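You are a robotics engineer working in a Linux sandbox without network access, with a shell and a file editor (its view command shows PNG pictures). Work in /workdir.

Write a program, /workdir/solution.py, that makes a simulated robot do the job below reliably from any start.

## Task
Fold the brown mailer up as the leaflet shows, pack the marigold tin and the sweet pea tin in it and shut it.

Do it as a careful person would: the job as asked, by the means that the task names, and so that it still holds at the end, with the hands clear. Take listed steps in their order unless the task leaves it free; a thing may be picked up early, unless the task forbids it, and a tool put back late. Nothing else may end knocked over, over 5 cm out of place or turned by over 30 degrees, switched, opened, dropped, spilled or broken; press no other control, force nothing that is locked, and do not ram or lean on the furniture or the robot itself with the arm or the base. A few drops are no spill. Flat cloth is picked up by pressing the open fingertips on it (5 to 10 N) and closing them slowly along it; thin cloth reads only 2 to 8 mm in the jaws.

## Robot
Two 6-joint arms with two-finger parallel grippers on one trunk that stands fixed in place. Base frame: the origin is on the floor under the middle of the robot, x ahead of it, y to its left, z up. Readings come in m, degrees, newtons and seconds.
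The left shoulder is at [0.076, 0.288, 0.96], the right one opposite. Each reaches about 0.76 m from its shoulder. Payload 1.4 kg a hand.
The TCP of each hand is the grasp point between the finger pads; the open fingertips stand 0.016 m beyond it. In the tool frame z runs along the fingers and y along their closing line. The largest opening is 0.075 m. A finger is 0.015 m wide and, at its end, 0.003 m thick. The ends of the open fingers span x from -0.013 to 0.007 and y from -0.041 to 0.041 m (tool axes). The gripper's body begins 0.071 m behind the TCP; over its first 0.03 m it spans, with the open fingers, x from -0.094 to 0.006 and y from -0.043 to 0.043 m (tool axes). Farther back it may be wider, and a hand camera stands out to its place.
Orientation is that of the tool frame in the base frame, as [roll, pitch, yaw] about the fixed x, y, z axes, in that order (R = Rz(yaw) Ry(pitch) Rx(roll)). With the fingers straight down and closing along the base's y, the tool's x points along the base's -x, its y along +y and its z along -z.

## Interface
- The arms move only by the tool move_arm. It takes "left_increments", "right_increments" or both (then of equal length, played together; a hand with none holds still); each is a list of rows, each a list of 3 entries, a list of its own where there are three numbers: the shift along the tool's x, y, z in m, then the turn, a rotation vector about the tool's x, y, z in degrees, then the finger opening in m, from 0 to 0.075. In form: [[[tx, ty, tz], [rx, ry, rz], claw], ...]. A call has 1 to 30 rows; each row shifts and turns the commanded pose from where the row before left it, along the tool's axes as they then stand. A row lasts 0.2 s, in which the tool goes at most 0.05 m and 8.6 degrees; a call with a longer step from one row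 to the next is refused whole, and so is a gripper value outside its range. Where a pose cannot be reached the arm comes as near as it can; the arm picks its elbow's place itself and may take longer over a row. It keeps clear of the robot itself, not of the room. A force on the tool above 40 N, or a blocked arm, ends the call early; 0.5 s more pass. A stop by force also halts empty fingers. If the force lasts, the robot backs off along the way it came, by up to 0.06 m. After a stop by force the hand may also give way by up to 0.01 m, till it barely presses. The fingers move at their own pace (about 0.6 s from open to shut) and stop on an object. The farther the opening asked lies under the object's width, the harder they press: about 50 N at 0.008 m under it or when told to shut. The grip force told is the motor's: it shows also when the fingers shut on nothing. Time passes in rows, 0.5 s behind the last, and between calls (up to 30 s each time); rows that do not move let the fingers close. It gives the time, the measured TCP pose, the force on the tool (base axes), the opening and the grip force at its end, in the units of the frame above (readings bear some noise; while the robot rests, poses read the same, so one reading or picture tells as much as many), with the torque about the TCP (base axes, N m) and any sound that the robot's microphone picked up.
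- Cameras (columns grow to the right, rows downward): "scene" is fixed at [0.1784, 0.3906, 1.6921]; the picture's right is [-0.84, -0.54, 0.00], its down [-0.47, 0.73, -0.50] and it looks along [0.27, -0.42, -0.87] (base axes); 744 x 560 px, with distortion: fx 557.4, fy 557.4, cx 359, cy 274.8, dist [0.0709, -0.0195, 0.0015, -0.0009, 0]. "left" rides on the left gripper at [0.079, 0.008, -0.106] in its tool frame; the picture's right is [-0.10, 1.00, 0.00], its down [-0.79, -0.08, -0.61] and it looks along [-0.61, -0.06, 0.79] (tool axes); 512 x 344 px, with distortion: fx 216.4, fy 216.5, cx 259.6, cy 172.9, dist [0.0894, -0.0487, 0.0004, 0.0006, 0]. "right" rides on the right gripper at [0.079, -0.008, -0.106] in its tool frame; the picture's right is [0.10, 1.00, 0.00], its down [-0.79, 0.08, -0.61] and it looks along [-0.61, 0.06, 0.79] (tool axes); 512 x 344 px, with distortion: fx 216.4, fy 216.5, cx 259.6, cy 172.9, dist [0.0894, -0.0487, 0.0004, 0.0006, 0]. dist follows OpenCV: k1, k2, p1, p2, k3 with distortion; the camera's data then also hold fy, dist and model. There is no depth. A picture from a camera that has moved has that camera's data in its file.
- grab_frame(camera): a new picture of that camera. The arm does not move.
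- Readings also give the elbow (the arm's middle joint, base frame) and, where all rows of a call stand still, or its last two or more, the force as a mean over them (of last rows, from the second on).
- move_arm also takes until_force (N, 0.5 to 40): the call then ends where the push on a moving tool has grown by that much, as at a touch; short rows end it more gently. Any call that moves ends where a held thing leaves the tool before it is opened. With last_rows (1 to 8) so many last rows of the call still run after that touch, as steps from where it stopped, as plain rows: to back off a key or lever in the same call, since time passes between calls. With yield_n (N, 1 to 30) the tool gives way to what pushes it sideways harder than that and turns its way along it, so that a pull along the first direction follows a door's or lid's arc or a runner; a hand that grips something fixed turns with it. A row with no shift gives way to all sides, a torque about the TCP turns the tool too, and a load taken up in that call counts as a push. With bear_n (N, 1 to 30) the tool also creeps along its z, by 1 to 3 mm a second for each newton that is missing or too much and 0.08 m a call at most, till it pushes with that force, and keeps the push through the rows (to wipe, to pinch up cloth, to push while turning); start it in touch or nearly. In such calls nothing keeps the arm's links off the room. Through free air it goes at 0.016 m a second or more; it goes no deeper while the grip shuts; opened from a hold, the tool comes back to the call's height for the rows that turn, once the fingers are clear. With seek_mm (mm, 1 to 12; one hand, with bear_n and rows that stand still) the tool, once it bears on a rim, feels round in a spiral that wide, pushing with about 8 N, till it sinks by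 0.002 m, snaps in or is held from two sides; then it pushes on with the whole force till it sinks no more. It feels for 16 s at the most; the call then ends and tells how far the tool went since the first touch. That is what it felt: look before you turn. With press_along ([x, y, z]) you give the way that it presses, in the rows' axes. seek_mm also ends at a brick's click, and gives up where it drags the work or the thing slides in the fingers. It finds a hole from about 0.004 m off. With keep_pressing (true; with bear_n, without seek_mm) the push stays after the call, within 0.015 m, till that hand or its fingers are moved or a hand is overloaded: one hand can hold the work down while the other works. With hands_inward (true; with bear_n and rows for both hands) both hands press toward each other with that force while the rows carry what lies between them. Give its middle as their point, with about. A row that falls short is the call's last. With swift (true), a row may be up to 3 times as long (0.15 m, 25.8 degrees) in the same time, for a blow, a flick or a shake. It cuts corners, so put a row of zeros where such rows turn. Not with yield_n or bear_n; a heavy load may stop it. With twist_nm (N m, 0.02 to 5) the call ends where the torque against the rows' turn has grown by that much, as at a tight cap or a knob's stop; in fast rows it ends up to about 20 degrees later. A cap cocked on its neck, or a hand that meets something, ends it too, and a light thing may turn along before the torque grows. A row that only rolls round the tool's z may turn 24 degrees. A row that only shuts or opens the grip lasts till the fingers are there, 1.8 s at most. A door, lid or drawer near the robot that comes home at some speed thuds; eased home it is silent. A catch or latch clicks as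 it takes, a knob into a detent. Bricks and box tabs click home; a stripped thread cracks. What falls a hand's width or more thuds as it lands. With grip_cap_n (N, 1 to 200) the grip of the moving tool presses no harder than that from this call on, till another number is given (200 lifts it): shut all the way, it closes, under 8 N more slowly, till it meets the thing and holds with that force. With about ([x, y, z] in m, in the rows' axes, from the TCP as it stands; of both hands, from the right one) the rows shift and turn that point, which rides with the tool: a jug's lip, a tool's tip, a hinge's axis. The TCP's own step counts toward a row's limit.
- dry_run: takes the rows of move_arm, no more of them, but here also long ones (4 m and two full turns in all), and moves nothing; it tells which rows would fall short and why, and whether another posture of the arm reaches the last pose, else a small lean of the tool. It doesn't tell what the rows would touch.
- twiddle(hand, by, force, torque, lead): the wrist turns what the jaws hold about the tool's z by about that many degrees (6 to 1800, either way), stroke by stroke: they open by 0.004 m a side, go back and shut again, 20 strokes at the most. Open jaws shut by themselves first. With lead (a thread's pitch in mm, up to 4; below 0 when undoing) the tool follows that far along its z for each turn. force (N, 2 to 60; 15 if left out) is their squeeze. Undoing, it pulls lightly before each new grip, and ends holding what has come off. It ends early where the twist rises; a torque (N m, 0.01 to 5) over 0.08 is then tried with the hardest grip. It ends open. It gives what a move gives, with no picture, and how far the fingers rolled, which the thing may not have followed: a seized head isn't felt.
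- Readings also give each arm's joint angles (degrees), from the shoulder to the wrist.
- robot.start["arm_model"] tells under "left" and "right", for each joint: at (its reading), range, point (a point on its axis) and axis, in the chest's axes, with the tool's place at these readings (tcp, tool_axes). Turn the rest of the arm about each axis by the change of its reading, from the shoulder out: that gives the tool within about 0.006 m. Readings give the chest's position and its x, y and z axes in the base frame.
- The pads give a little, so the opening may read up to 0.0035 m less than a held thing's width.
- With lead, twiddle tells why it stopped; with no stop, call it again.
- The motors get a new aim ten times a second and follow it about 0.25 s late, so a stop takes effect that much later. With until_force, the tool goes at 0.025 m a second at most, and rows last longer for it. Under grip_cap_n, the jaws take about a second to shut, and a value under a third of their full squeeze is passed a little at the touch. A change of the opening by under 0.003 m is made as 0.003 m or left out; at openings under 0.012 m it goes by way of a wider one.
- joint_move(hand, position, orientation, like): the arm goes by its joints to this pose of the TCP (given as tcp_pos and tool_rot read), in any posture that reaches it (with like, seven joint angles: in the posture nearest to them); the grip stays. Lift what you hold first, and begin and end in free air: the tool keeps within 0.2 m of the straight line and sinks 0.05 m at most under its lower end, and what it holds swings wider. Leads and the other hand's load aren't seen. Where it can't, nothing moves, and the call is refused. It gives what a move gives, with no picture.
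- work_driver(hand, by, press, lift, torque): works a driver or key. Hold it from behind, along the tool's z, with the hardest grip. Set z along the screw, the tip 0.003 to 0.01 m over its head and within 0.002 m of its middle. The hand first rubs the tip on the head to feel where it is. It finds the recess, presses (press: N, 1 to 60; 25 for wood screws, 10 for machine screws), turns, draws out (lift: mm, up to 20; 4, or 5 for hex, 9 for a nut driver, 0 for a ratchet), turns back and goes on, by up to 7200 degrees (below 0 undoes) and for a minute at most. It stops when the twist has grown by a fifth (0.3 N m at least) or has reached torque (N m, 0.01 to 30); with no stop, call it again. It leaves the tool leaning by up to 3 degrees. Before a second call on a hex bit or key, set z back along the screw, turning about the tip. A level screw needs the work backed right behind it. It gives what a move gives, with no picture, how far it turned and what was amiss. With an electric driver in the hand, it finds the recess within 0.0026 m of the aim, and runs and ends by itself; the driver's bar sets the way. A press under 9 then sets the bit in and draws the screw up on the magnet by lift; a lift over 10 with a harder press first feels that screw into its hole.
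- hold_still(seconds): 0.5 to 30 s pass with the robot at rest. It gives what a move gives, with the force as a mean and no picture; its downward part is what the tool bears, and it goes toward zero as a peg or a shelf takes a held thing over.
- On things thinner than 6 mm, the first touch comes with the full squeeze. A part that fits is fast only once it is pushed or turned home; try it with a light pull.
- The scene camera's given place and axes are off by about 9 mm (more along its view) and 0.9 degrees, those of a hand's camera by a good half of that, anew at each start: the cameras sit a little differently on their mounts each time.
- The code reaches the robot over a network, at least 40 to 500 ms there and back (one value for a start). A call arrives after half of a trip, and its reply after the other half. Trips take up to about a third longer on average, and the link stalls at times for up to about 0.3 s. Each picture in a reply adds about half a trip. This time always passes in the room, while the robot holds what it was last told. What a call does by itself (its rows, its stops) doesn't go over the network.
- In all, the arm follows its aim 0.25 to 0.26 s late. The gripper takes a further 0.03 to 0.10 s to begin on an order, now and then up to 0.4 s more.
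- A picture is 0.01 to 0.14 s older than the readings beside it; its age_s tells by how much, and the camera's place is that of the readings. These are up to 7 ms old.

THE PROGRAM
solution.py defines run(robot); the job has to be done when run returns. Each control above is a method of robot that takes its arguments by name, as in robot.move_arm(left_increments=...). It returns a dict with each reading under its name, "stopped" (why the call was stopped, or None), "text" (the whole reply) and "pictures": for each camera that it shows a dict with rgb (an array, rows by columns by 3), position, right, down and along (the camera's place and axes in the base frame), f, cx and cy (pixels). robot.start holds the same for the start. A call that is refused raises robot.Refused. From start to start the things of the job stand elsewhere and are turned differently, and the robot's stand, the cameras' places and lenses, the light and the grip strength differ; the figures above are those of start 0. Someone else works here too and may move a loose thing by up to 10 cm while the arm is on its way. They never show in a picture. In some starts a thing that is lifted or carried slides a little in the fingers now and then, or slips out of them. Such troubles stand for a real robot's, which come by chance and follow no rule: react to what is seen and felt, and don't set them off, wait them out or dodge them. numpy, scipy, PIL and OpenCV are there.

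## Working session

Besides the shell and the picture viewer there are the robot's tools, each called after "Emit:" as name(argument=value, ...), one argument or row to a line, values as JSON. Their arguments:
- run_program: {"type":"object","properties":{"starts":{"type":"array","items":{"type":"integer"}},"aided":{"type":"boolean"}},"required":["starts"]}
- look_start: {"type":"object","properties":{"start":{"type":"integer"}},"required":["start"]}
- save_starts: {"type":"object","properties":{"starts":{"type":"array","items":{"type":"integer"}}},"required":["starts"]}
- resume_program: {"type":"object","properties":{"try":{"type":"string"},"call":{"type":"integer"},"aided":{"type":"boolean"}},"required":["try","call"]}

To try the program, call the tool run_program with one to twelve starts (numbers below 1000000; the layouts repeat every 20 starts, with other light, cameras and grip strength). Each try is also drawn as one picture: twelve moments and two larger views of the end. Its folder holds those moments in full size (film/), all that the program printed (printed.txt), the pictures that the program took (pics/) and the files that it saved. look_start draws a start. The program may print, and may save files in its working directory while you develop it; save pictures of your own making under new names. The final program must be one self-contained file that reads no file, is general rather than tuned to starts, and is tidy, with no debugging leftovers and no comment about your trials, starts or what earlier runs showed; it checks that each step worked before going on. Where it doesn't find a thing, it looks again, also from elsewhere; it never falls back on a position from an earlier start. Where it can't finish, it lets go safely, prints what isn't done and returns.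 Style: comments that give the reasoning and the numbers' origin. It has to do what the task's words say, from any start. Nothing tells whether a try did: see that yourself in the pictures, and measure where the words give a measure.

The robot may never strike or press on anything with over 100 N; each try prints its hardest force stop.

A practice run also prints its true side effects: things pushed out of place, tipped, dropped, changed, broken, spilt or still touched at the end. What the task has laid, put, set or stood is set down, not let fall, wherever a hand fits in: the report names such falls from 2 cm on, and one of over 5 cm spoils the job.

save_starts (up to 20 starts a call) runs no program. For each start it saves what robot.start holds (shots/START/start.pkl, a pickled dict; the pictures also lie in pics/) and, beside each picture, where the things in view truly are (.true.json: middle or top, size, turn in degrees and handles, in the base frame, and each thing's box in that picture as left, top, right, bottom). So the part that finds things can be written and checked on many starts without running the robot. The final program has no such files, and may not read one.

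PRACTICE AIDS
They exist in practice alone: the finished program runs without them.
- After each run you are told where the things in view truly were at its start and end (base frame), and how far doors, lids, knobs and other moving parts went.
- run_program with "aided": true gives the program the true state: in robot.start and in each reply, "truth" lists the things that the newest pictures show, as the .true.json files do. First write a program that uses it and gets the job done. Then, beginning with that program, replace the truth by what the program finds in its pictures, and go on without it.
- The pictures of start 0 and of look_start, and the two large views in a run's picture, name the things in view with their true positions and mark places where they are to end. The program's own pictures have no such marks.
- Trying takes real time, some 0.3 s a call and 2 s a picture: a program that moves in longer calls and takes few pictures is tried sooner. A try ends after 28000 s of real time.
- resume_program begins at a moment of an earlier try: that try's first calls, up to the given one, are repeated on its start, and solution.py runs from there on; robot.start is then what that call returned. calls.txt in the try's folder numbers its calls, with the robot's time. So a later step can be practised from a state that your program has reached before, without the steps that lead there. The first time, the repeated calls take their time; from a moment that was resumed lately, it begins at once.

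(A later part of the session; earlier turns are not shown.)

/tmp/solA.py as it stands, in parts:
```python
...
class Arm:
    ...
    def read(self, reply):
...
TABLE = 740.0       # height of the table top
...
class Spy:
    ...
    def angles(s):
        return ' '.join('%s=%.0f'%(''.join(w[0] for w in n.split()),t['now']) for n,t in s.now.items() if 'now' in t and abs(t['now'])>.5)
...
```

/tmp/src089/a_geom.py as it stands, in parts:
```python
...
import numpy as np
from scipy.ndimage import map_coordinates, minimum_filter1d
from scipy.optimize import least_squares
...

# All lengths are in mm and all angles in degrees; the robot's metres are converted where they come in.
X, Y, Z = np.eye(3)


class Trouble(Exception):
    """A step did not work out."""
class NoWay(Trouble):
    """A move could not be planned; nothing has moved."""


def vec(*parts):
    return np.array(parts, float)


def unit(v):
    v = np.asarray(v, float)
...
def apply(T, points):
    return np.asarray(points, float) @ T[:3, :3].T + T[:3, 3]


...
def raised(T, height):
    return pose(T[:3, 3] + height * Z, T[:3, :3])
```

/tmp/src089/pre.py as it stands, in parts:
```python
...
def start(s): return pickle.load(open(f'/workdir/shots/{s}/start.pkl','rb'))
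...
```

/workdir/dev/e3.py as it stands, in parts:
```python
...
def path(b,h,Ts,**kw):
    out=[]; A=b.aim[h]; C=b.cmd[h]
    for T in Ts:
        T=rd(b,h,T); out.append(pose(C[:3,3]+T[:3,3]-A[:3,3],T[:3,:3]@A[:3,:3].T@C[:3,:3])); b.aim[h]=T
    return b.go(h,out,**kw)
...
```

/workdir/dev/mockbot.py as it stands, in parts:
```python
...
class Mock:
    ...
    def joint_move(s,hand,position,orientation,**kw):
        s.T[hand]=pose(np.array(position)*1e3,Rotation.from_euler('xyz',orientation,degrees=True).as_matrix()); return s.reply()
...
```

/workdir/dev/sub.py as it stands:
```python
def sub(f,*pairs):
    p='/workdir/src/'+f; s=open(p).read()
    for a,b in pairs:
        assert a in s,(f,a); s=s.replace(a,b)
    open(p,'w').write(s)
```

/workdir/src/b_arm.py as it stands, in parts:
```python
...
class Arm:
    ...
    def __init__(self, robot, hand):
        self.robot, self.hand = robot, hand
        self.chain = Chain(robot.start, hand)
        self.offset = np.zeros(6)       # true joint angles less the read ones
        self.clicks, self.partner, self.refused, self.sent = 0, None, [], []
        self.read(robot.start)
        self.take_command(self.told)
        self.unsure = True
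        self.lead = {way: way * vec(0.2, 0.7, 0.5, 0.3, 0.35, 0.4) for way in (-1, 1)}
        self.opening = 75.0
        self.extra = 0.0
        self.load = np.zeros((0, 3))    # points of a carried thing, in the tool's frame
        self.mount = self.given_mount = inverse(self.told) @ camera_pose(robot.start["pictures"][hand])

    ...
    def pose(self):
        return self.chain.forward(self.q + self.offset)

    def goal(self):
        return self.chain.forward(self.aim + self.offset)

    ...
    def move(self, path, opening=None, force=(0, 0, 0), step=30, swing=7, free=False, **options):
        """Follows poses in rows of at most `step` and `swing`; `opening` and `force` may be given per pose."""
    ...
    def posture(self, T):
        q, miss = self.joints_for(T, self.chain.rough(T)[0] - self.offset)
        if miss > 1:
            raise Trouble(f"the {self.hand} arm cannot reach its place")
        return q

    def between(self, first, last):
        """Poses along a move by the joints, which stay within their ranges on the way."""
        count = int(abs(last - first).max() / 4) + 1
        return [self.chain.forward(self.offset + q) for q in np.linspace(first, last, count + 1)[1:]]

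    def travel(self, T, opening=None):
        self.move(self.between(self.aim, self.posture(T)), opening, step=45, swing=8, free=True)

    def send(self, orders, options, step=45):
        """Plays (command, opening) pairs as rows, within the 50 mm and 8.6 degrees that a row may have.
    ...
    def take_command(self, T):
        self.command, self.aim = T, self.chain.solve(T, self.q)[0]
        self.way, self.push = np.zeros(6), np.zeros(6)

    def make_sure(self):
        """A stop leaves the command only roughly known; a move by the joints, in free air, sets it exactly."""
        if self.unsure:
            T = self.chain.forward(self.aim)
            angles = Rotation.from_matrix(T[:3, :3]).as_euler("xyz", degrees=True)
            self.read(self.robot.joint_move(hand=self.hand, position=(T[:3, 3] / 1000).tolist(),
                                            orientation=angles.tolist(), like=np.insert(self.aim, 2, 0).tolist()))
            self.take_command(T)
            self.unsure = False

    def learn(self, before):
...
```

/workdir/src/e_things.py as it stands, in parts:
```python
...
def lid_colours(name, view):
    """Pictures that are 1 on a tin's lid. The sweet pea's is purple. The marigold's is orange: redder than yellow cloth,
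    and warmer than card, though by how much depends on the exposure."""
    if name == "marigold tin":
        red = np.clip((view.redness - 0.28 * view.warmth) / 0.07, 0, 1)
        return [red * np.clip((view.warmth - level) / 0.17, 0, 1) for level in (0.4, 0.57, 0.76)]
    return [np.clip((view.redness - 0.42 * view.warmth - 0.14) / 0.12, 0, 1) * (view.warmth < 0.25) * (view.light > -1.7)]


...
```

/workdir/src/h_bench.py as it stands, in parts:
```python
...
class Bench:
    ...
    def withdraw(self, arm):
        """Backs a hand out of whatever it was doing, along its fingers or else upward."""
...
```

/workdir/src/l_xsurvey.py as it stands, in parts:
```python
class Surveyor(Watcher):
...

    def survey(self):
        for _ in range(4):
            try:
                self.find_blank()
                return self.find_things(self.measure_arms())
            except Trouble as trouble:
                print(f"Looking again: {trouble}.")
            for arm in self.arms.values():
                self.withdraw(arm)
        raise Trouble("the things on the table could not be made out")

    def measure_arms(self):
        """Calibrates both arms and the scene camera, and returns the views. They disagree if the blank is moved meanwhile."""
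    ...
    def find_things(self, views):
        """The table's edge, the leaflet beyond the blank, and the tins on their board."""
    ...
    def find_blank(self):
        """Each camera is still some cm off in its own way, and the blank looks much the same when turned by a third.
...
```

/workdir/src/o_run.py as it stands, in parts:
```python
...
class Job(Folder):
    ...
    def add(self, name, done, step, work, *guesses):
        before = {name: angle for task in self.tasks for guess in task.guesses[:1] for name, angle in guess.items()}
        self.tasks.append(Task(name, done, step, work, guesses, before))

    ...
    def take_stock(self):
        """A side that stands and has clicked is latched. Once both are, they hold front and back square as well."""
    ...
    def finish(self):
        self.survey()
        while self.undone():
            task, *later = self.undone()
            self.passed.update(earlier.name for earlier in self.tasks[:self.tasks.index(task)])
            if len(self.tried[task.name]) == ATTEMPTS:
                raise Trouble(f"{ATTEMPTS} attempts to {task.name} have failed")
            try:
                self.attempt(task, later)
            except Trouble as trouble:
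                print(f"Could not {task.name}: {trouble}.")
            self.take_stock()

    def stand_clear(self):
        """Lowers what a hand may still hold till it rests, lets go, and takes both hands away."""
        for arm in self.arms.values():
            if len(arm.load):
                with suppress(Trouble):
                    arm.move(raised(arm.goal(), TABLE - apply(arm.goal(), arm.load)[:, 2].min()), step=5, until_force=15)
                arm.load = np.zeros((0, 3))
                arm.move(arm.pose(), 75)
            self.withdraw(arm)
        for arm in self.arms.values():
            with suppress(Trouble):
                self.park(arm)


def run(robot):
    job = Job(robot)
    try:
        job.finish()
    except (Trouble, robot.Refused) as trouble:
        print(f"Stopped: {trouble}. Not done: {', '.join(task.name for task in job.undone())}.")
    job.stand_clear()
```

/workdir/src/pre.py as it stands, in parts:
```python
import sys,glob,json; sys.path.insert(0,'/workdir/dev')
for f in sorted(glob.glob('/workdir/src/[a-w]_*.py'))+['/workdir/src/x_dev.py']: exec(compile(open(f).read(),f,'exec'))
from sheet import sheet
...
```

```bash
cd /workdir; sed -n 1,272p src/g_strokes.py; sed -n 346,370p src/g_strokes.py
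```

```text
FRONT, BACK = -Y, Y
# The flaps that are prised off the table: a point of the free edge, the way out over it, and how far off the crease is.
PRISED = {"left inner": ((-193, 0), -X, 50.3), "right inner": ((193, 0), X, 50.3),
          "front": ((25, -105.4), FRONT, 51.9), "tuck": ((0, 257), BACK, 47.2)}
HOOKED = 55     # a side flap whose two upper creases add up to more than this has been rolled over before


def side_of(name):
    return 1 if name.startswith("right") else -1


def tilted(out, tilt):
    return turn(np.cross(Z, out), tilt)


def blend(table, count):
    """Rows of numbers filled in evenly, `count` steps from each given row to the next."""
    table = np.array(table, float)
    return [row for a, b in zip(table, table[1:]) for row in np.linspace(a, b, count + 1)[1:]]


def prise_key(name, notches, reach, tilt, height=CARD, press=0, **more):
    """The jaws so many notches wider than a flap, the outer tip `reach` beyond its edge, then tilted about the inner tip."""
    edge, out, length = PRISED[name]
    gap, swing = length + notches * NOTCH, tilted(out, tilt)
    pivot = vec(*edge, height) + (reach - gap - FINGER) * out
    return Key(pivot + swing @ out * (gap / 2 + FINGER), swing, gap, -press * Z, **more)


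def prise_roll(name, notches):
    return [prise_key(name, notches, 0, -angle, press=16, angles={name: angle}) for angle in (5, 21, 37)]


def prise_stroke(name):
    """Starts a flap that lies flat. One fingertip presses the card at the crease, the other stands on the table
    and is shut against the flap's edge; then the hand rolls about the crease and friction carries the edge up.
    From 37 degrees the flap sinks back to about 13. The hand lands 3 degrees tilted, as the outer tip stands lower."""
    key, up = partial(prise_key, name, 7), dict(angles={name: 14})
    return Stroke(leanings(PRISED[name][1], range(-24, 25, 6), 0.3), above=[key(7, 3, 45, touching=False)],
                  near=[key(7, 3, 10)], land=[key(7, 3, press=22)], roll=prise_roll(name, 0),
                  away=[key(19, -37, press=4, **up), key(19, -37, 12, **up), key(19, -18, 50, **up)])


def hold_stroke(spot, shifts):
    """Shut fingertips press the floor on the table, hard enough for some 7 N of friction."""
    above = [Key(spot + 75 * Z, touching=False)]
    return Stroke(pointings(range(0, 56, 11), shifts), above=above, near=[Key(spot + 10 * Z)],
                  press=[Key(spot), Key(spot + CARD * Z, force=-12 * Z)], away=[Key(spot + 10 * Z)] + above)


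def wedge_runs(edge, out, depth=5):
    """Shut fingers, laid low, slide under an edge that has been prised up."""
    key = lambda reach, height, **more: Key(edge + reach * out + (height + 2.4) * Z, tilted(out, WEDGE), **more)
    return dict(above=[key(16, 45, touching=False)], near=[key(12, 8), key(7, 0.5)], under=[key(-depth, 0.5)])


def wall_key(name, out, along, radius, angle, tilt, pushing=True, **others):
    """A fingertip on the outer face of the front or back wall."""
    angles = {name: angle, **others}
    point, way = on_panel(name, angles, along, out[1] * (53.5 + radius), FINGER)
    # The crease takes about 50 N mm to start and twice that when folded right over; past 140 degrees
    # the flat ears meet the side flaps and have to be bent back as well.
    torque = 45 + 0.35 * angle + 7.5 * max(angle - 138, 0)
    return Key(point, tilted(out, tilt), force=pushing * way * torque / radius, angles=angles)


def overfold_runs(name, out, along, radius, others=lambda angle: {}):
    """Card springs back by up to 66 degrees, so a wall that is to stand has to go to about 150."""
    key = lambda angle, pushing: wall_key(name, out, along, np.interp(angle, (72, 125), (radius, 41)), angle, 50, pushing,
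                                          **others(angle))
    stands = {name: 91, **others(91), **{f'{side} {name} ear': -30 for side in ('left', 'right')}}
    back = [key(a, False) for a in np.linspace(155, 70, 9)]
    for left in back[-3:]:
        left.angles = stands
    clear = vec(along, 0, 0) + 90 * out
    return dict(over=[key(a, True) for a in np.linspace(72, 165, 13)], back=back,
                away=[Key(clear + h * Z, tilted(out, 50), angles=stands, touching=False) for h in (40, 70)])


def front_stroke():
    along = 25      # beside the notch
    rise = [wall_key("front", FRONT, along, *row) for row in blend([(47, 5, WEDGE), (46, 35, WEDGE), (42, 65, 50)], 4)]
    return Stroke(leanings(FRONT, range(-30, 31, 10)), **wedge_runs(vec(along, -105.4, 0), FRONT), rise=rise,
                  **overfold_runs("front", FRONT, along, 40))


def back_stroke():
    """The back wall has no free edge. So the fingertip lifts the tuck's edge, and slides down under lid and
    wall as these get steep enough to make room for the hand. It slides in a zigzag, which turns most of its friction
    sideways: dragging straight down, that would hold the wall down and fold the lid instead."""
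    rise, sways = [], [0] * 5 + [15, -15] * 7 + [0]
    path = blend([(252, 0, 0, 12), (250, 16, 15, 15), (200, 24, 22, 12), (155, 46, 21, 12), (89, 66, 8, 12)], 5)
    for u, (v, back, lid, tuck) in zip(sways, path):
        angles = dict(back=back, lid=lid, tuck=tuck)
        point, way = on_panel("tuck" if v > 209.8 else "lid" if v > 105.4 else "back", angles, u, v, FINGER)
        rise.append(Key(point, tilted(BACK, WEDGE), force=way * (60 + 0.35 * back) / (v - 53.5), angles=angles))
    # In the end the lid comes to lie on the hand that holds the floor, and gives a little there.
    lid = lambda angle: dict(lid=np.clip(132 - angle, -33, 6), tuck=np.clip(140 - angle, -14, 11))
    return Stroke(leanings(BACK, range(-30, 31, 10)), **wedge_runs(vec(0, 257, 0), BACK), rise=rise,
                  **overfold_runs("back", BACK, 0, 35, lid))


def ear_stroke(name, angles):
    """A fingertip sweeps the ear round its upright crease, and so far on that it springs back to square.

    It pushes low down, leans away from the ear and keeps the fingers' flare from its top edge: a push higher up would tip
    the wall in and jam the ear on the side flap. Behind, the hand has to come in under the lid's wing, and turns along
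    to bring its wide side past it.
    """
    side, wall = side_of(name), -1 if "front" in name else 1

    def key(radius, angle, now, torque=0, height=None, **more):
        turned = max(angle, 0)
        height = np.interp(angle, (-40, 0, 70, 150), (20, 8, 16, 22)) if height is None else height
        point, way = on_panel(name, {**angles, name: angle}, side * (83.4 + radius), wall * (53.5 + height), 5)
        heading, tilt = (17 - 0.43 * turned, 42 + 0.08 * turned) if wall > 0 else (0.3 * turned - 35, 33)
        swing = turn(Z, side * heading) @ tilted(side * X, tilt)
        return Key(point, swing, force=way * torque / radius, angles={name: now}, **more)

    rest = angles.get(name, 0)
    flare_away = [(grasp(jaws(turn(Z, -side * spin) @ (side * Y))), abs(spin - 30) / 10) for spin in (15, 30, 45)]
    return Stroke(leanings(side * X, range(-10, 11, 5), 0.2) if wall > 0 else flare_away,
                  above=[key(42, rest - 22, rest, height=72, touching=False)],
                  near=[key(40, rest - 22, rest, touching=False)],
                  over=[key(38, a, a + 10, 15 + 0.15 * a) for a in np.linspace(rest, 168, 15)],
                  back=[key(38, a, max(a + 10, 85)) for a in np.linspace(153, 55, 7)],
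                  away=[key(55, 50, 85, height=h, touching=False) for h in (30, 75)])


def square_stroke(name, angles):
    """Folding the ears tips their wall outward, and they then stand too high for a side flap to roll over them.
    So the jaws take one of them by its faces, and turn it with the wall till it stands on the floor."""
    out, now = FRONT if name == "front" else BACK, min(angles[name], 88)

    def key(angle, height=28, gap=CARD, press=0, **more):
        swing = tilted(out, 90 - angle)
        return Key(53.5 * out + swing @ (height * Z - 27 * out), swing, gap, -press * Z, {name: min(angle, 90)}, **more)

    grasps = [(G, cost + further / 4) for further in (0, 6, 12)       # toward the ear's tip, the hand has more room by the lid
              for G, cost in leanings(X, range(-64, 65, 4), 0.1, [u * X - further * (out + 0.4 * Z) for u in (-84, 84)])]
    return Stroke(grasps, above=[key(now, 75, 30, touching=False)], near=[key(now, gap=30)], shut=[key(now)],
                  right=[key(angle, press=3) for angle in np.linspace(now, 95, 5)[1:]],
                  away=[key(90, height, 30, touching=height < 50) for height in (28, 75)])


def side_angles(side, outer, top, inner):
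    """Once a side flap is upright, it holds the ears square, and they hold the front and back wall."""
    held = dict.fromkeys(("front", "back", f"{side} front ear", f"{side} back ear"), 90) if outer >= 90 else {}
    return {**held, f"{side} outer": min(outer, 90), f"{side} top": top, f"{side} inner": inner}


def flap_key(side, radius, outer, top, inner, tilt, gap=0, off=0, **more):
    """The inner fingertip on the side flap's last panel, or `off` it."""
    out, angles = side_of(side) * X, side_angles(side, outer, top, inner)
    point, way = on_panel(f"{side} inner", {**angles, f"{side} outer": outer}, out[0] * (142.7 + radius), 0, 1.2 + off)
    swing, force = tilted(out, tilt), (off == 0) * way * (35 + 0.25 * inner) / radius
    return Key(point + swing @ out * (gap + FINGER) / 2, swing, gap, force, angles, **more)


def side_grasps(side):
    return leanings(side_of(side) * X, range(-48, 49, 6), 0.1, [(0, v, 0) for v in (-20, -10, 0, 10, 20)])


def flap_stroke(side):
    """Raises the side flap until the outer wall stands against the ears. Let go, it sinks back to about 50 degrees."""
    out, sunk = side_of(side) * X, (50, 14, 14)
    rise = blend([(41, 0, 0, 12, WEDGE), (41, 25, 6, 17, WEDGE), (41, 60, 16, 26, 45), (38, 95, 30, 30, 30)], 5)
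    return Stroke(side_grasps(side), **wedge_runs(193 * out, out, 9), rise=[flap_key(side, *row) for row in rise],
                  back=[flap_key(side, *row, off=2) for row in blend([rise[-1], (35, *sunk, 35)], 5)],
                  away=[flap_key(side, r, *sunk, 35, off=25, touching=False) for r in (35, 60)])


def upright(side, angles):
    """Whether a side stands, with its inner wall hanging down inside the box."""
    outer, top, inner = (angles.get(f"{side} {part}", 0) for part in ("outer", "top", "inner"))
    return outer > 80 and outer + top + inner > 235


def roll_stroke(side, angles):
    """The inner of two open fingers rolls the flap over the ears. The jaws come down astride the wall, which takes
    the inner wall down. Shut lightly and slid down the wall, they drag its tabs into the floor's slots.

    A flap that has been rolled before and has sprung out again stays hooked. Then the outer finger raises the wall.
    If the side stands and only its tabs have missed their slots, the jaws come straight down.
    """
    out, (outer, top, inner) = side_of(side) * X, (angles[f"{side} {part}"] for part in ("outer", "top", "inner"))

    def astride(height, gap, top, inner, down=0):
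        """The outer finger lies along the wall's outer face, at u = 86.5."""
        return Key((86.5 - gap / 2) * out + height * Z, gap=gap, force=-down * Z, angles=side_angles(side, 90, top, inner))

    def propping(outer, tilt, gap, hook, back=0, **more):
        """The outer fingertip on the outer wall, or drawn `back` from it."""
        swing, folds = tilted(out, tilt), side_angles(side, outer, hook / 2, hook / 2)
        point, way = on_panel(f"{side} outer", folds, out[0] * 126, 0, 1.2 + (back > 0) * 6)
        return Key(point + swing @ (back * Z - (gap + FINGER) / 2 * out), swing, gap, (back == 0) * 2 * way, folds, **more)

    if upright(side, angles):
        first = dict(above=[Key(66.5 * out + 105 * Z, gap=40, touching=False)],
                     near=[astride(65, 40, top, inner)], over=[astride(50, 40, top, inner)])
    elif top + inner < HOOKED:
        now = min(outer, 88), top, inner
        over = blend([(27, *now, 30), (27, 92, 28, 24, 20), (27, 92, 48, 42, 5), (28, 92, 58, 52, 0)], 5)
        first = dict(above=[flap_key(side, 70, *now, 30, 46, 25, touching=False)],
                     near=[flap_key(side, 27, *now, 30, 46, 18, touching=False)], over=[flap_key(side, *row, 46) for row in over])
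    else:
        now, hook = min(outer, 88), partial(max, top + inner)
        over = blend([(now, WEDGE, 75, hook(0)), (90, WEDGE, 75, hook(0)), (90, 48, 50, hook(62)), (90, 28, 42, hook(82)),
                      (90, 8, 39, hook(106))], 4)
        first = dict(above=[propping(now, WEDGE, 75, hook(0), 55, touching=False)],
                     near=[propping(now, WEDGE, 75, hook(0), 1)], over=[propping(*row) for row in over])
    done = side_angles(side, 90, 90, 90)
    return Stroke(side_grasps(side), **first,
                  down=[astride(32, 40, 66, 62, 2), astride(15, 37, 74, 70, 2)],
                  shut=[astride(h, gap, 94 - 0.55 * gap, 94.5 - 0.65 * gap) for h, gap in ((15, 27), (24, 17), (27, 7))],
                  home=[astride(h, 6.5, 90, 90, down) for h, down in ((25, 5), (21, 9))],
                  away=[Key(83.3 * out + h * Z, gap=30, angles=done, touching=h < 50) for h in (22, 75)])


def home_stroke(side):
    """Shut fingertips, set with their width across a side wall, press on its top."""
    key = lambda height, **more: Key(vec(83.3 * side_of(side), 0, 53.5 + height), **more)
    return Stroke(leanings(BACK, range(-24, 25, 8), 0.3, [(0, v, 0) for v in (-20, -10, 0)]), above=[key(50, touching=False)],
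                  near=[key(8)], press=[key(1), key(0, force=-18 * Z)], away=[key(8), key(50, touching=False)])


def wing_stroke(side, angles):
    """The front one of two open fingers sweeps the wing round, low down so that the lid does not fold instead.
    Then the other finger is behind the lid, and the jaws fold the wing right over."""
    name, sign, lid = f"{side} wing", side_of(side), angles["lid"]

    def key(fold, radius, gap, give=0, height=44, off=0, **more):
        folds = {"back": 90, "lid": lid + give, name: fold}
        point, way = on_panel(name, folds, sign * (78 + radius), 105.4 + height, 1.5 + off)
        force = (off == 0 and fold < 135) * way * (35 + 0.2 * fold) / radius
        return Key(point + (gap + FINGER) / 2 * BACK, gap=gap, force=force, angles=folds, **more)

    rest = angles.get(name, 0)
    give = np.interp(rest, (0, 35), (24, 14))      # the lid yields by some 25 degrees before a fresh crease does
    sweep = blend([(rest, 28, 48, 0, 36), (max(rest, 35), 31, 50, give, 40), (max(rest, 65), 32, 52, give - 2, 45),
                   (100, 31, 52, give / 3, 46), (125, 29, 44, 0, 44)], 3)
    shut = [key(fold, 28, gap) for fold, gap in ((140, 22), (160, 12), (172, 6))]
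    away = [Key(vec(sign * u, 40, w), gap=70, angles={name: 95}, touching=u < 120) for u, w in ((62, 92), (100, 105), (135, 135))]
    above, near = (key(rest, 28, 48, 0, 36, 18, touching=False) for _ in range(2))
    above.frame[:3, 3] += 40 * sign * X + 30 * Z
    return Stroke(leanings(BACK, [sign * lean for lean in range(-80, -49, 5)], 0), above=[above], near=[near],
                  sweep=[key(*row) for row in sweep], shut=shut, away=away)


def tuck_stroke(angles, bent, rest):
    """The jaws take the tuck by its faces. That lets them set the folds of back wall, lid and tuck all at once:
    first to `bent`, then to about where these will spring back to."""
    def key(back, lid, tuck, radius=31, gap=CARD, **more):
        folds = dict(back=back, lid=lid, tuck=tuck)
        T = panel_poses(folds)["tuck"]
        return Key(apply(T, (0, 209.8 + radius, CARD / 2)), T[:3, :3] @ turn(X, -90), gap, angles=folds, **more)

    now = angles["back"], angles["lid"], angles["tuck"]
    return Stroke(leanings(Y, range(-60, 61, 10), 0.05, [(u, 0, 0) for u in (-40, 0, 40)]),
                  above=[key(*now, 80, gap=55, touching=False)], near=[key(*now, gap=55)], shut=[key(*now)],
                  bend=[key(*row) for row in blend([now, bent], 10)], back=[key(*row) for row in blend([bent, rest], 5)],
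                  away=[key(*rest, r, gap=40, touching=r < 50) for r in (31, 80)])


def tin_stroke(spot, grasps, opening, lift):
    """Down to a tin's place and up again, with the fingertips at half its height."""
    key = lambda height: Key(spot + (TIN_HEIGHT / 2 + height) * Z, gap=opening, touching=False)
    return Stroke(grasps, above=[key(lift)], near=[key(30), key(12)], down=[key(0)], away=[key(0), key(30), key(lift)])


def tin_grasp(lean):
    """The pads' middles, 6 mm behind the tips, lie on the tin's axis."""
    """By the front wall, or by a finished side wall. With a way that goes nowhere the jaws just hold the box."""
    grasps = leanings(FRONT, range(-50, 51, 10), 0.1, [(u, -54, 0) for u in (-45, -25, 25, 45)])
    grasps += leanings(X, range(-50, 51, 10), 0.1, [(u, v, 0) for u in (-83, 83) for v in (-25, 0)]) * sides
    return carry_stroke(way, grasps, 27 * Z)


def tuck_carry(way, angles):
    """By the tuck, while the lid stands up. The empty box is so light that the creases below hardly give."""
    T = panel_poses(angles)["tuck"]
    grasps = leanings(Y, range(-50, 51, 10), 0.1, [(u, 0, 0) for u in (-30, 0, 30)])
    return carry_stroke(way, grasps, apply(T, (0, 232, CARD / 2)), T[:3, :3] @ turn(X, -90))


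def drag_stroke(way, spot, press=12, tilts=(0, 12, 24)):
    """Shut fingertips press the flat blank at a spot, and draw that along `way`, the blank's poses in its present frame.
    The hand does not turn along. The card's friction on the table is some 0.45 of the press."""
    key = lambda height, moved=np.eye(4), **more: Key(spot + height * Z, moved[:3, :3].T, moved=moved, **more)
    moves = np.diff([apply(T, spot) for T in [np.eye(4), *way]], axis=0)
    slide = [key(CARD, T, force=press * (0.45 * move / max(np.linalg.norm(move), 2) - Z)) for T, move in zip(way, moves)]
    return Stroke(pointings(tilts), above=[key(60, touching=False)], near=[key(10)], press=[key(CARD, force=-press * Z)],
                  slide=slide, away=[key(h, way[-1]) for h in (CARD, 10, 60)])
```

```bash
cd /workdir; cat src/[a-w]_*.py > /tmp/final.py; wc /tmp/final.py; python3 - <<'E'
import ast,re,collections
src=open('/tmp/final.py').read(); tree=ast.parse(src)
defs=[]
for n in ast.walk(tree):
    if isinstance(n,(ast.FunctionDef,ast.ClassDef)): defs.append(n.name)
for n in tree.body:
    if isinstance(n,ast.Assign):
        for t in n.targets:
            for m in ast.walk(t):
                if isinstance(m,ast.Name): defs.append(m.id)
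    if isinstance(n,(ast.Import,ast.ImportFrom)):
        defs+= [a.asname or a.name for a in n.names]
uses=collections.Counter()
for n in ast.walk(tree):
    if isinstance(n,ast.Name) and isinstance(n.ctx,ast.Load): uses[n.id]+=1
    if isinstance(n,ast.Attribute) and isinstance(n.ctx,ast.Load): uses[n.attr]+=1
print('unused',[d for d in defs if not uses[d] and not d.startswith('__')])
print('dup',[d for d,c in collections.Counter(defs).items() if c>1])
st={n.attr for n in ast.walk(tree) if isinstance(n,ast.Attribute) and isinstance(n.ctx,ast.Store)}
print('attrs never read',[a for a in st if not uses[a]])
L=src.split('\n'); print(collections.Counter(min(len(l)//5*5,150) for l in L if len(l)>=120))
print(re.findall(r'.*\.travel\(.*',src))
E
which black flake8 pyflakes pycodestyle yapf autopep8; cat mk.sh; cat src/z1.py | cut -c1-200
```

```text
  2698  18835 144457 /tmp/final.py
unused ['map_coordinates']
dup ['pose', '__init__', 'travel', 'room', 'chart', 'plan', 'key']
attrs never read []
Counter({120: 57, 125: 29, 130: 15, 135: 5, 140: 1})
['        self.bench.travel(self.arm, self.poses([first])[0], 0 if self.pinching else first.gap)', '            self.travel(arm, self.rest_pose(arm))', '                    self.travel(arm, T, 75)']
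#!/bin/bash
cd /workdir/src; cat [a-w]_*.py x_dev.py "$@" > ../solution.py


import time, traceback
class W: pass
TN={'front':'front wall','back':'back wall','lid':'lid','tuck':'tuck flap'}
for s_ in('left','right'): TN.update({s_+' outer':s_+' outer wall',s_+' top':s_+' wall top',s_+' inner':s_+' inner wall',s_+' wing':s_+' lid wing',s_+' front ear':s_+' front ear',s_+' back ear':s_+' b
def short(n): return ''.join(w[0] for w in n.split() if w!='the')
LOG=[]
def say(*a): LOG.append(' '.join(map(str,a)))
def ints(v): return ','.join('%.0f'%x for x in v)
_agree=agreement
def agreement(*a): W.agree=r=_agree(*a); return r
_choose=Stroke.choose
class Dev(Job):
    HELP=False; ev=[]; K=None; last={}; stop=None; cks=()
    def mock(B): return hasattr(type(B.robot.r),'mock')
    def aided(B): return 'brown mailer' in B.robot.truth
    def true(B): R=B.robot; return B.K@R.box(),{n:R.truth[t]['now'] for n,t in TN.items() if t in R.truth}
    def look(B,camera):
        v=Job.look(B,camera); B.robot.pics[-1].update(camera=v.camera,doubt=B.doubts[camera],cast=v.cast); return v
    def survey(B):
        Job.survey(B)
        if B.mock(): B.edge=B.box[0,3]-125
        B.K=B.box@inverse(B.robot.box()) if B.aided() else None
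        say('survey',B.robot.n,ints(placement(B.box)),'edge %.0f'%B.edge,*[short(n)+' '+ints(placement(t.place)) for n,t in B.things.items()],'scene',B.doubts['scene'][0])
    def event(B,kind,f):
        e=dict(kind=kind,box=B.box,angles=dict(B.angles),guesses=list(B.guesses),trail=list(B.trail),locked=dict(B.locked),things=deepcopy(B.things),edge=B.edge,first=len(B.robot.pics),n=B.robot.n,tas
        try: f()
        except Trouble as t: bad=t
        e.update(last=len(B.robot.pics),got=(B.box,dict(B.angles)),agree=W.agree,true=B.true() if B.K is not None else None); return e,bad
    def inspect(B):
        if B.mock():
            M=B.robot.r; M.box=B.box; M.angles.update(B.guesses[0] if B.guesses else {}); B.clicked|=set(SIDES); B.angles={n:np.float64(a) for n,a in {**M.angles,**B.locked}.items()}; B.guesses=[]; B.
            return
        e,bad=B.event('inspect',lambda:Job.inspect(B)); o=[]
        if e['true']:
            box,A=e['true']; d=placement(inverse(box)@B.box); err={n:B.angles.get(n,0)-a for n,a in A.items() if TN[n] in B.robot.now}
            for s_ in SIDES:
                if s_+' top' in err and s_+' inner' in err: err[s_+' inner']+=err.pop(s_+' top')
            o=['%s=%.0f'%(short(n),a) for n,a in A.items() if abs(a-B.last.get(n,0))>3 and not B.last.update({n:a})]+['|']+['%s%+.0f'%(short(n),x) for n,x in err.items() if abs(x)>5]
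            if abs(d*[1,1,3]).max()>10: o.append('d'+ints(d))
            if B.robot.truth['brown mailer']['tilt']: o.append('TILT%s'%B.robot.truth['brown mailer']['tilt'])
            if B.HELP and not B.mock() and (bad or max(map(abs,err.values()),default=0)>12 or abs(d*[1,1,3]).max()>25):
                o.append('HELP'); B.angles={n:a for n,a in A.items() if n in B.angles}|B.locked; B.guesses=[]; B.trail=[]; bad=None; B.box=box if abs(d*[1,1,3]).max()>12 else B.box
        else: o=['%s=%.0f'%(short(n),a) for n,a in B.angles.items() if abs(a-B.last.get(n,0))>4 and not B.last.update({n:a})]
        slid=haul(placement(e['box']),placement(B.box))
        say(' ',len(B.ev)-1,'%.2f'%W.agree[0]+'*'*((e['last']-e['first'])//3-1),*o,'slid%.0f'%slid if slid>12 else '')
        if bad: raise bad
    def aim_at_box(B,grip):
        if B.mock(): return
        e,bad=B.event('aim',lambda:Job.aim_at_box(B,grip)); d=haul(placement(e['box']),placement(B.box)); e['seen']=grip.seen
        if W.agree[0]<.5 or d>8: say('  aim',len(B.ev)-1,'%.2f/%.0f'%W.agree,'%.0f'%d)
        if bad and not(B.HELP and e['true'] and haul(placement(e['true'][0]),placement(B.box))<25): raise bad
    def slide_toward(B,goal): say('  to',ints(goal)); Job.slide_toward(B,goal)
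    def note_tin(B,name,view,near,span):
        if B.mock() and B.task.startswith('pack') and span==120 and np.allclose(near,B.box[:2,3]): B.packed[name]=vec(72*TINS.index(name)-36,0,0); return
        r=Job.note_tin(B,name,view,near,span)
        if B.task: say('  tin',None if r is None else ints(B.packed.get(name,r)[:2]))
        return r
    def attempt(B,task,later):
        B.task=task.name; R=B.robot; save_state(B); say('%d %s'%(R.n,short(task.name)))
        if B.stop and B.stop(task): raise KeyboardInterrupt
        try: Job.attempt(B,task,later)
        except Trouble as t: say('  !',str(t)[:110],[f.name for f in traceback.extract_tb(t.__traceback__)][2:5]); raise
    def begin(B,grip,holder=None):
        say('  '+grip.arm.hand[0],'%.0f'%np.degrees(np.arccos(-grip.G[2,2]))+'~%d'%B.leeway*bool(B.leeway)); return Job.begin(B,grip,holder)
def save_state(B):
    d={k:v for k,v in B.__dict__.items() if k not in('robot','arms','tasks','charts','stop','ev','survey','worker')}; R=B.robot
    arms={h:{k:v for k,v in a.__dict__.items() if k not in('robot','chain','partner')}|{'chain':a.chain.__dict__} for h,a in B.arms.items()}
    d['things']={n:t.__dict__ for n,t in B.things.items()}; W.states[R.n]=pickle.dumps(dict(n=R.n,arms=arms,obj=d,truth=R.truth))
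def thing(d): t=Thing.__new__(Thing); t.__dict__.update(d); return t
from copy import deepcopy
W.states={}
def make(robot):
    if 'CK' in globals():
        R,d=restore(robot); B=Dev.__new__(Dev); B.leeway=0; B.passed=set(); B.dropped={}; B.latest=None; B.worker=R.arms['left']; B.__dict__.update(d); B.robot=R; B.arms=R.arms; B.things={n:thing(t) f
    else: R=Spy(robot); B=Dev(R); R.arms=B.arms; B.task=''; B.last={}
    B.ev=[]; return R,B
def run(robot):
    R,B=make(robot); t=time.process_time(); end='DONE'
    if 'setup' in globals(): setup(B)
    try:
        with redirect_stdout(out:=io.StringIO()):
            try: B.finish()
            except (Trouble,robot.Refused) as e: end='STOP %s'%e
            B.stand_clear()
    except KeyboardInterrupt: end='halted'
    except Exception as e: end='CRASH %r %s'%(e,[(f.name,f.line[:80]) for f in traceback.extract_tb(e.__traceback__)][-3:])
    open('out.txt','w').write(out.getvalue())
    for e in B.ev: e['things']={n:t.__dict__ for n,t in e['things'].items()}
    R.save(); pickle.dump(B.ev,open('ev.pkl','wb')); pickle.dump(W.states,open('states.pkl','wb'))
    open('story.txt','w').write(''.join((' ;'+l[1:] if l[0]==' ' else '\n'+l).rstrip() for l in LOG).replace(';  ',';').replace('; ',';')+'\n'+end+'\n')
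    print(end,R.n,'calls, cpu %.0f'%(time.process_time()-t),'again:',{short(k):len(v) for k,v in B.tried.items() if len(v)>1},'help',sum('HELP' in l for l in LOG))
import io
from contextlib import redirect_stdoutwhich: no black in (/usr/local/sbin:/usr/local/bin:/usr/sbin:/usr/bin:/sbin:/bin)
which: no flake8 in (/usr/local/sbin:/usr/local/bin:/usr/sbin:/usr/bin:/sbin:/bin)
which: no pyflakes in (/usr/local/sbin:/usr/local/bin:/usr/sbin:/usr/bin:/sbin:/bin)
which: no pycodestyle in (/usr/local/sbin:/usr/local/bin:/usr/sbin:/usr/bin:/sbin:/bin)
which: no yapf in (/usr/local/sbin:/usr/local/bin:/usr/sbin:/usr/bin:/sbin:/bin)
which: no autopep8 in (/usr/local/sbin:/usr/local/bin:/usr/sbin:/usr/bin:/sbin:/bin)
```

```bash
cd /workdir; rm -rf /tmp/src090b; cp -r src /tmp/src090b; grep -l "Refused\|refused" runs/08[5-9]*/story.txt runs/09*/story.txt | head; cat > /tmp/e2.py <<'E'
exec(open('/workdir/dev/sub.py').read())
sub('a_geom.py',
("import re\nfrom collections",'''"""Folds the brown mailer as its leaflet shows, packs the marigold tin and the sweet pea tin in it, and shuts it.

The mailer is modelled as flat panels on creases. Fitting that model's edges to the pictures tells where it lies and how
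far each crease is folded. The job is a list of tasks in the leaflet's order, each with a test on those folds. The
program does the first task that the pictures show to be undone and then looks again. So a fold that misses or springs
back, a thing that is moved and a tin that slips are all dealt with alike.

Where the numbers come from: the robot's follow from its description and its arm model. The sizes of table, mailer,
tins, board and leaflet are measured ones. A crease gives elastically for about 15 degrees and keeps 0.62 of what it is
bent beyond that, which says how far each one has to be overfolded. Forces are a crease's torque over the lever at hand,
and clearances allow for the few mm by which a calibrated hand is still off.

Lengths are in mm, angles in degrees and forces in N; the robot's metres are converted where they come in.
"""
import re
from collections'''),
("map_coordinates, ",""),
("# All lengths are in mm and all angles in degrees; the robot's metres are converted where they come in.\nX, Y, Z = np.eye(3)\n\n",""),
('''nothing has moved."""

''','''nothing has moved."""


# ---- Geometry: a pose is a 4 x 4 matrix ----

X, Y, Z = np.eye(3)

'''))
sub('b_arm.py',
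('''    def travel(self, T, opening=None):
        self.move(self.between(self.aim, self.posture(T)), opening, step=45, swing=8, free=True)

''',''),
('''        self.clicks, self.partner, self.refused, self.sent = 0, None, [], []
''','''        self.extra = 0.0                # true length of the fingers less the given one
        self.partner, self.clicks = None, 0
        self.refused, self.sent = [], []    # the postures where the robot has balked, and the last call's commands
'''),
('''        self.unsure = True
        self.lead = {way: way * vec(0.2, 0.7, 0.5, 0.3, 0.35, 0.4) for way in (-1, 1)}
        self.opening = 75.0
        self.extra = 0.0
''','''        self.unsure, self.opening = True, 75.0
        self.lead = {way: way * vec(0.2, 0.7, 0.5, 0.3, 0.35, 0.4) for way in (-1, 1)}      # a first guess; see `learn`
'''),
('''            self.read(self.robot.joint_move(hand=self.hand, position=(T[:3, 3] / 1000).tolist(),
                                            orientation=angles.tolist(), like=np.insert(self.aim, 2, 0).tolist()))
            self.take_command(T)
            self.unsure = False
''','''            with suppress(self.robot.Refused):      # then it is left to the next move through free air
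                self.read(self.robot.joint_move(hand=self.hand, position=(T[:3, 3] / 1000).tolist(),
                                                orientation=angles.tolist(), like=np.insert(self.aim, 2, 0).tolist()))
                self.take_command(T)
                self.unsure = False
'''))
sub('l_xsurvey.py',
('''    def survey(self):
        for _ in range(4):
            try:
                self.find_blank()
                return self.find_things(self.measure_arms())
            except Trouble as trouble:
                print(f"Looking again: {trouble}.")
            for arm in self.arms.values():
                self.withdraw(arm)
        raise Trouble("the things on the table could not be made out")
''','''    def persist(self, looking):
        """Looks up to four times, with the hands drawn back in between."""
        for _ in range(3):
            try:
                return looking()
            except Trouble as trouble:
                print(f"Looking again: {trouble}.")
            for arm in self.arms.values():
                self.withdraw(arm)
        return looking()

    def survey(self):
        self.find_blank()
        self.find_things(self.measure_arms())
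'''))
sub('o_run.py',
("        self.survey()\n","        self.persist(self.survey)\n"),
("            self.take_stock()\n","            self.persist(self.take_stock)\n"),
('''                    arm.move(raised(arm.goal(), TABLE - apply(arm.goal(), arm.load)[:, 2].min()), step=5, until_force=15)
                arm.load = np.zeros((0, 3))
                arm.move(arm.pose(), 75)
''','''                    height = apply(arm.goal(), arm.load)[:, 2].min() - TABLE
                    arm.move(raised(arm.goal(), -height), step=5, until_force=15)
                arm.load = np.zeros((0, 3))
                with suppress(Trouble):
                    arm.move(arm.pose(), 75)
'''),
('''    job.stand_clear()''','''    with suppress(robot.Refused):
        job.stand_clear()'''))
heads={'a_hand':'The shape of hand and arm','b_arm':'Moving an arm','c_model':"The mailer's model",'d_cam':'Pictures',
'd_fit':'Fitting the model to pictures','e_flat':'Searching pictures, and calibrating on the flat blank','e_state':'Telling how the box lies and is folded',
'e_things':"Finding the tins, their board, the leaflet and the table's edge",'f_plan':'Planning strokes','g_strokes':'The strokes',
'h_bench':'Moving the hands among the things','i_steps':"The steps: each a stroke, and what the other hand holds meanwhile",'l_watch':'Looking',
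'm_mover':'Bringing the box to where the arms can work on it','n_job':'Folding and packing','o_run':'The job'}
import glob,os
for f in sorted(glob.glob('/workdir/src/[a-w]_*.py')):
    k=os.path.basename(f)[:-3]; t=open(f).read().strip('\n')+'\n'
    if k in heads: t='# ---- %s ----\n\n'%heads[k]+('\n' if t.startswith(('def ','class ')) else '')+t
    open(f,'w').write(('' if k=='a_geom' else '\n\n')+t)
E
python3 /tmp/e2.py; cat > dev/wrap.py <<'E'
import ast,glob,io,re,sys,textwrap,tokenize
W=120
def strip_docs(src):
    t=ast.parse(src)
    for n in ast.walk(t):
        if isinstance(n,ast.Expr) and isinstance(n.value,ast.Constant) and isinstance(n.value.value,str): n.value.value=' '.join(n.value.value.split())
    return ast.dump(t)
def one(src,skip):
    L=src.split('\n'); toks=list(tokenize.generate_tokens(io.StringIO(src).readline))
    for i,l in enumerate(L):
        if len(l)<=W or l in skip: continue
        row=i+1; ind=len(l)-len(l.lstrip())
        doc=[t for t in toks if t.type==tokenize.STRING and t.string.startswith('"""') and t.start[0]<=row<=t.end[0]]
        if doc:
            t=doc[0]; a=b=i
            while a>t.start[0]-1 and L[a-1].strip(): a-=1
            while b<t.end[0]-1 and L[b+1].strip() not in('','"""'): b+=1
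            L[a:b+1]=textwrap.wrap(' '.join(x.strip() for x in L[a:b+1]),W,initial_indent=' '*ind,subsequent_indent=' '*ind,break_on_hyphens=False)
            return '\n'.join(L)
        if l.lstrip().startswith('#'):
            a=b=i
            while L[a-1].lstrip().startswith('#'): a-=1
            while L[b+1].lstrip().startswith('#'): b+=1
            L[a:b+1]=textwrap.wrap(' '.join(x.strip()[2:] for x in L[a:b+1]),W,initial_indent=' '*ind+'# ',subsequent_indent=' '*ind+'# ',break_on_hyphens=False)
            return '\n'.join(L)
        com=[t for t in toks if t.type==tokenize.COMMENT and t.start[0]==row]
        if com:
            code,c=l[:com[0].start[1]].rstrip(),com[0].string
            if len(code)+2+len(c)<=W: L[i]=code+'  '+c
            else: L[i:i+1]=[' '*ind+'# '+c[2].upper()+c[3:]+'.',code]
            return '\n'.join(L)
        stack=[]; opts=[]; prev=None
        for t in toks:
            if t.start[0]>row: break
            if t.start[0]==row and stack and prev and prev.end[0]==row and prev.string not in '([{':
                kind=0 if t.string=='for' else 1 if prev.string==',' else 1.5 if t.string in('if','else','and','or') else 2 if prev.string=='+' and t.start[1]>prev.end[1] else None
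                if kind is not None and t.type not in(tokenize.NL,tokenize.NEWLINE):
                    first,second=l[:t.start[1]].rstrip(),' '*stack[-1][0]+l[t.start[1]:]
                    infor=stack[-1][1] and kind==1
                    if len(first)<=W and len(second)<=W: opts.append((len(stack)*3+kind+9*infor+abs(len(first)-95)/40,first,second))
            if t.type==tokenize.OP and t.string in '([{': stack.append([t.end[1],False])
            elif t.type==tokenize.OP and t.string in ')]}': stack.pop()
            elif t.string=='for' and stack: stack[-1][1]=True
            prev=t
        ends_open=len(stack) and any(True for t in toks if t.start[0]==row and t.string in('(','[','{') and t.end[1]==stack[-1][0])
        if not opts: skip.add(l); continue
        L[i:i+1]=min(opts)[1:]
        return '\n'.join(L)
for f in sorted(glob.glob('/workdir/src/[a-w]_*.py')):
    src=old=open(f).read(); skip=set()
    while (n:=one(src,skip)): src=n
    assert strip_docs(src)==strip_docs(old),f
    open(f,'w').write(src)
    for l in skip: print('MANUAL',f[13:],l)
E
rm -rf /tmp/srcpre; cp -r src /tmp/srcpre; python3 dev/wrap.py; diff <(cat /tmp/srcpre/[a-w]_*.py) <(cat src/[a-w]_*.py) | grep '^>' | cut -c3- | wc
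```

```text
MANUAL d_cam.py         garish = (self.warmth > 0.55 - 0.55 * self.light) & (self.warmth > 0.75) | (abs(self.redness - 0.42 * self.warmth) > 0.2)
    186    1794   14819
```

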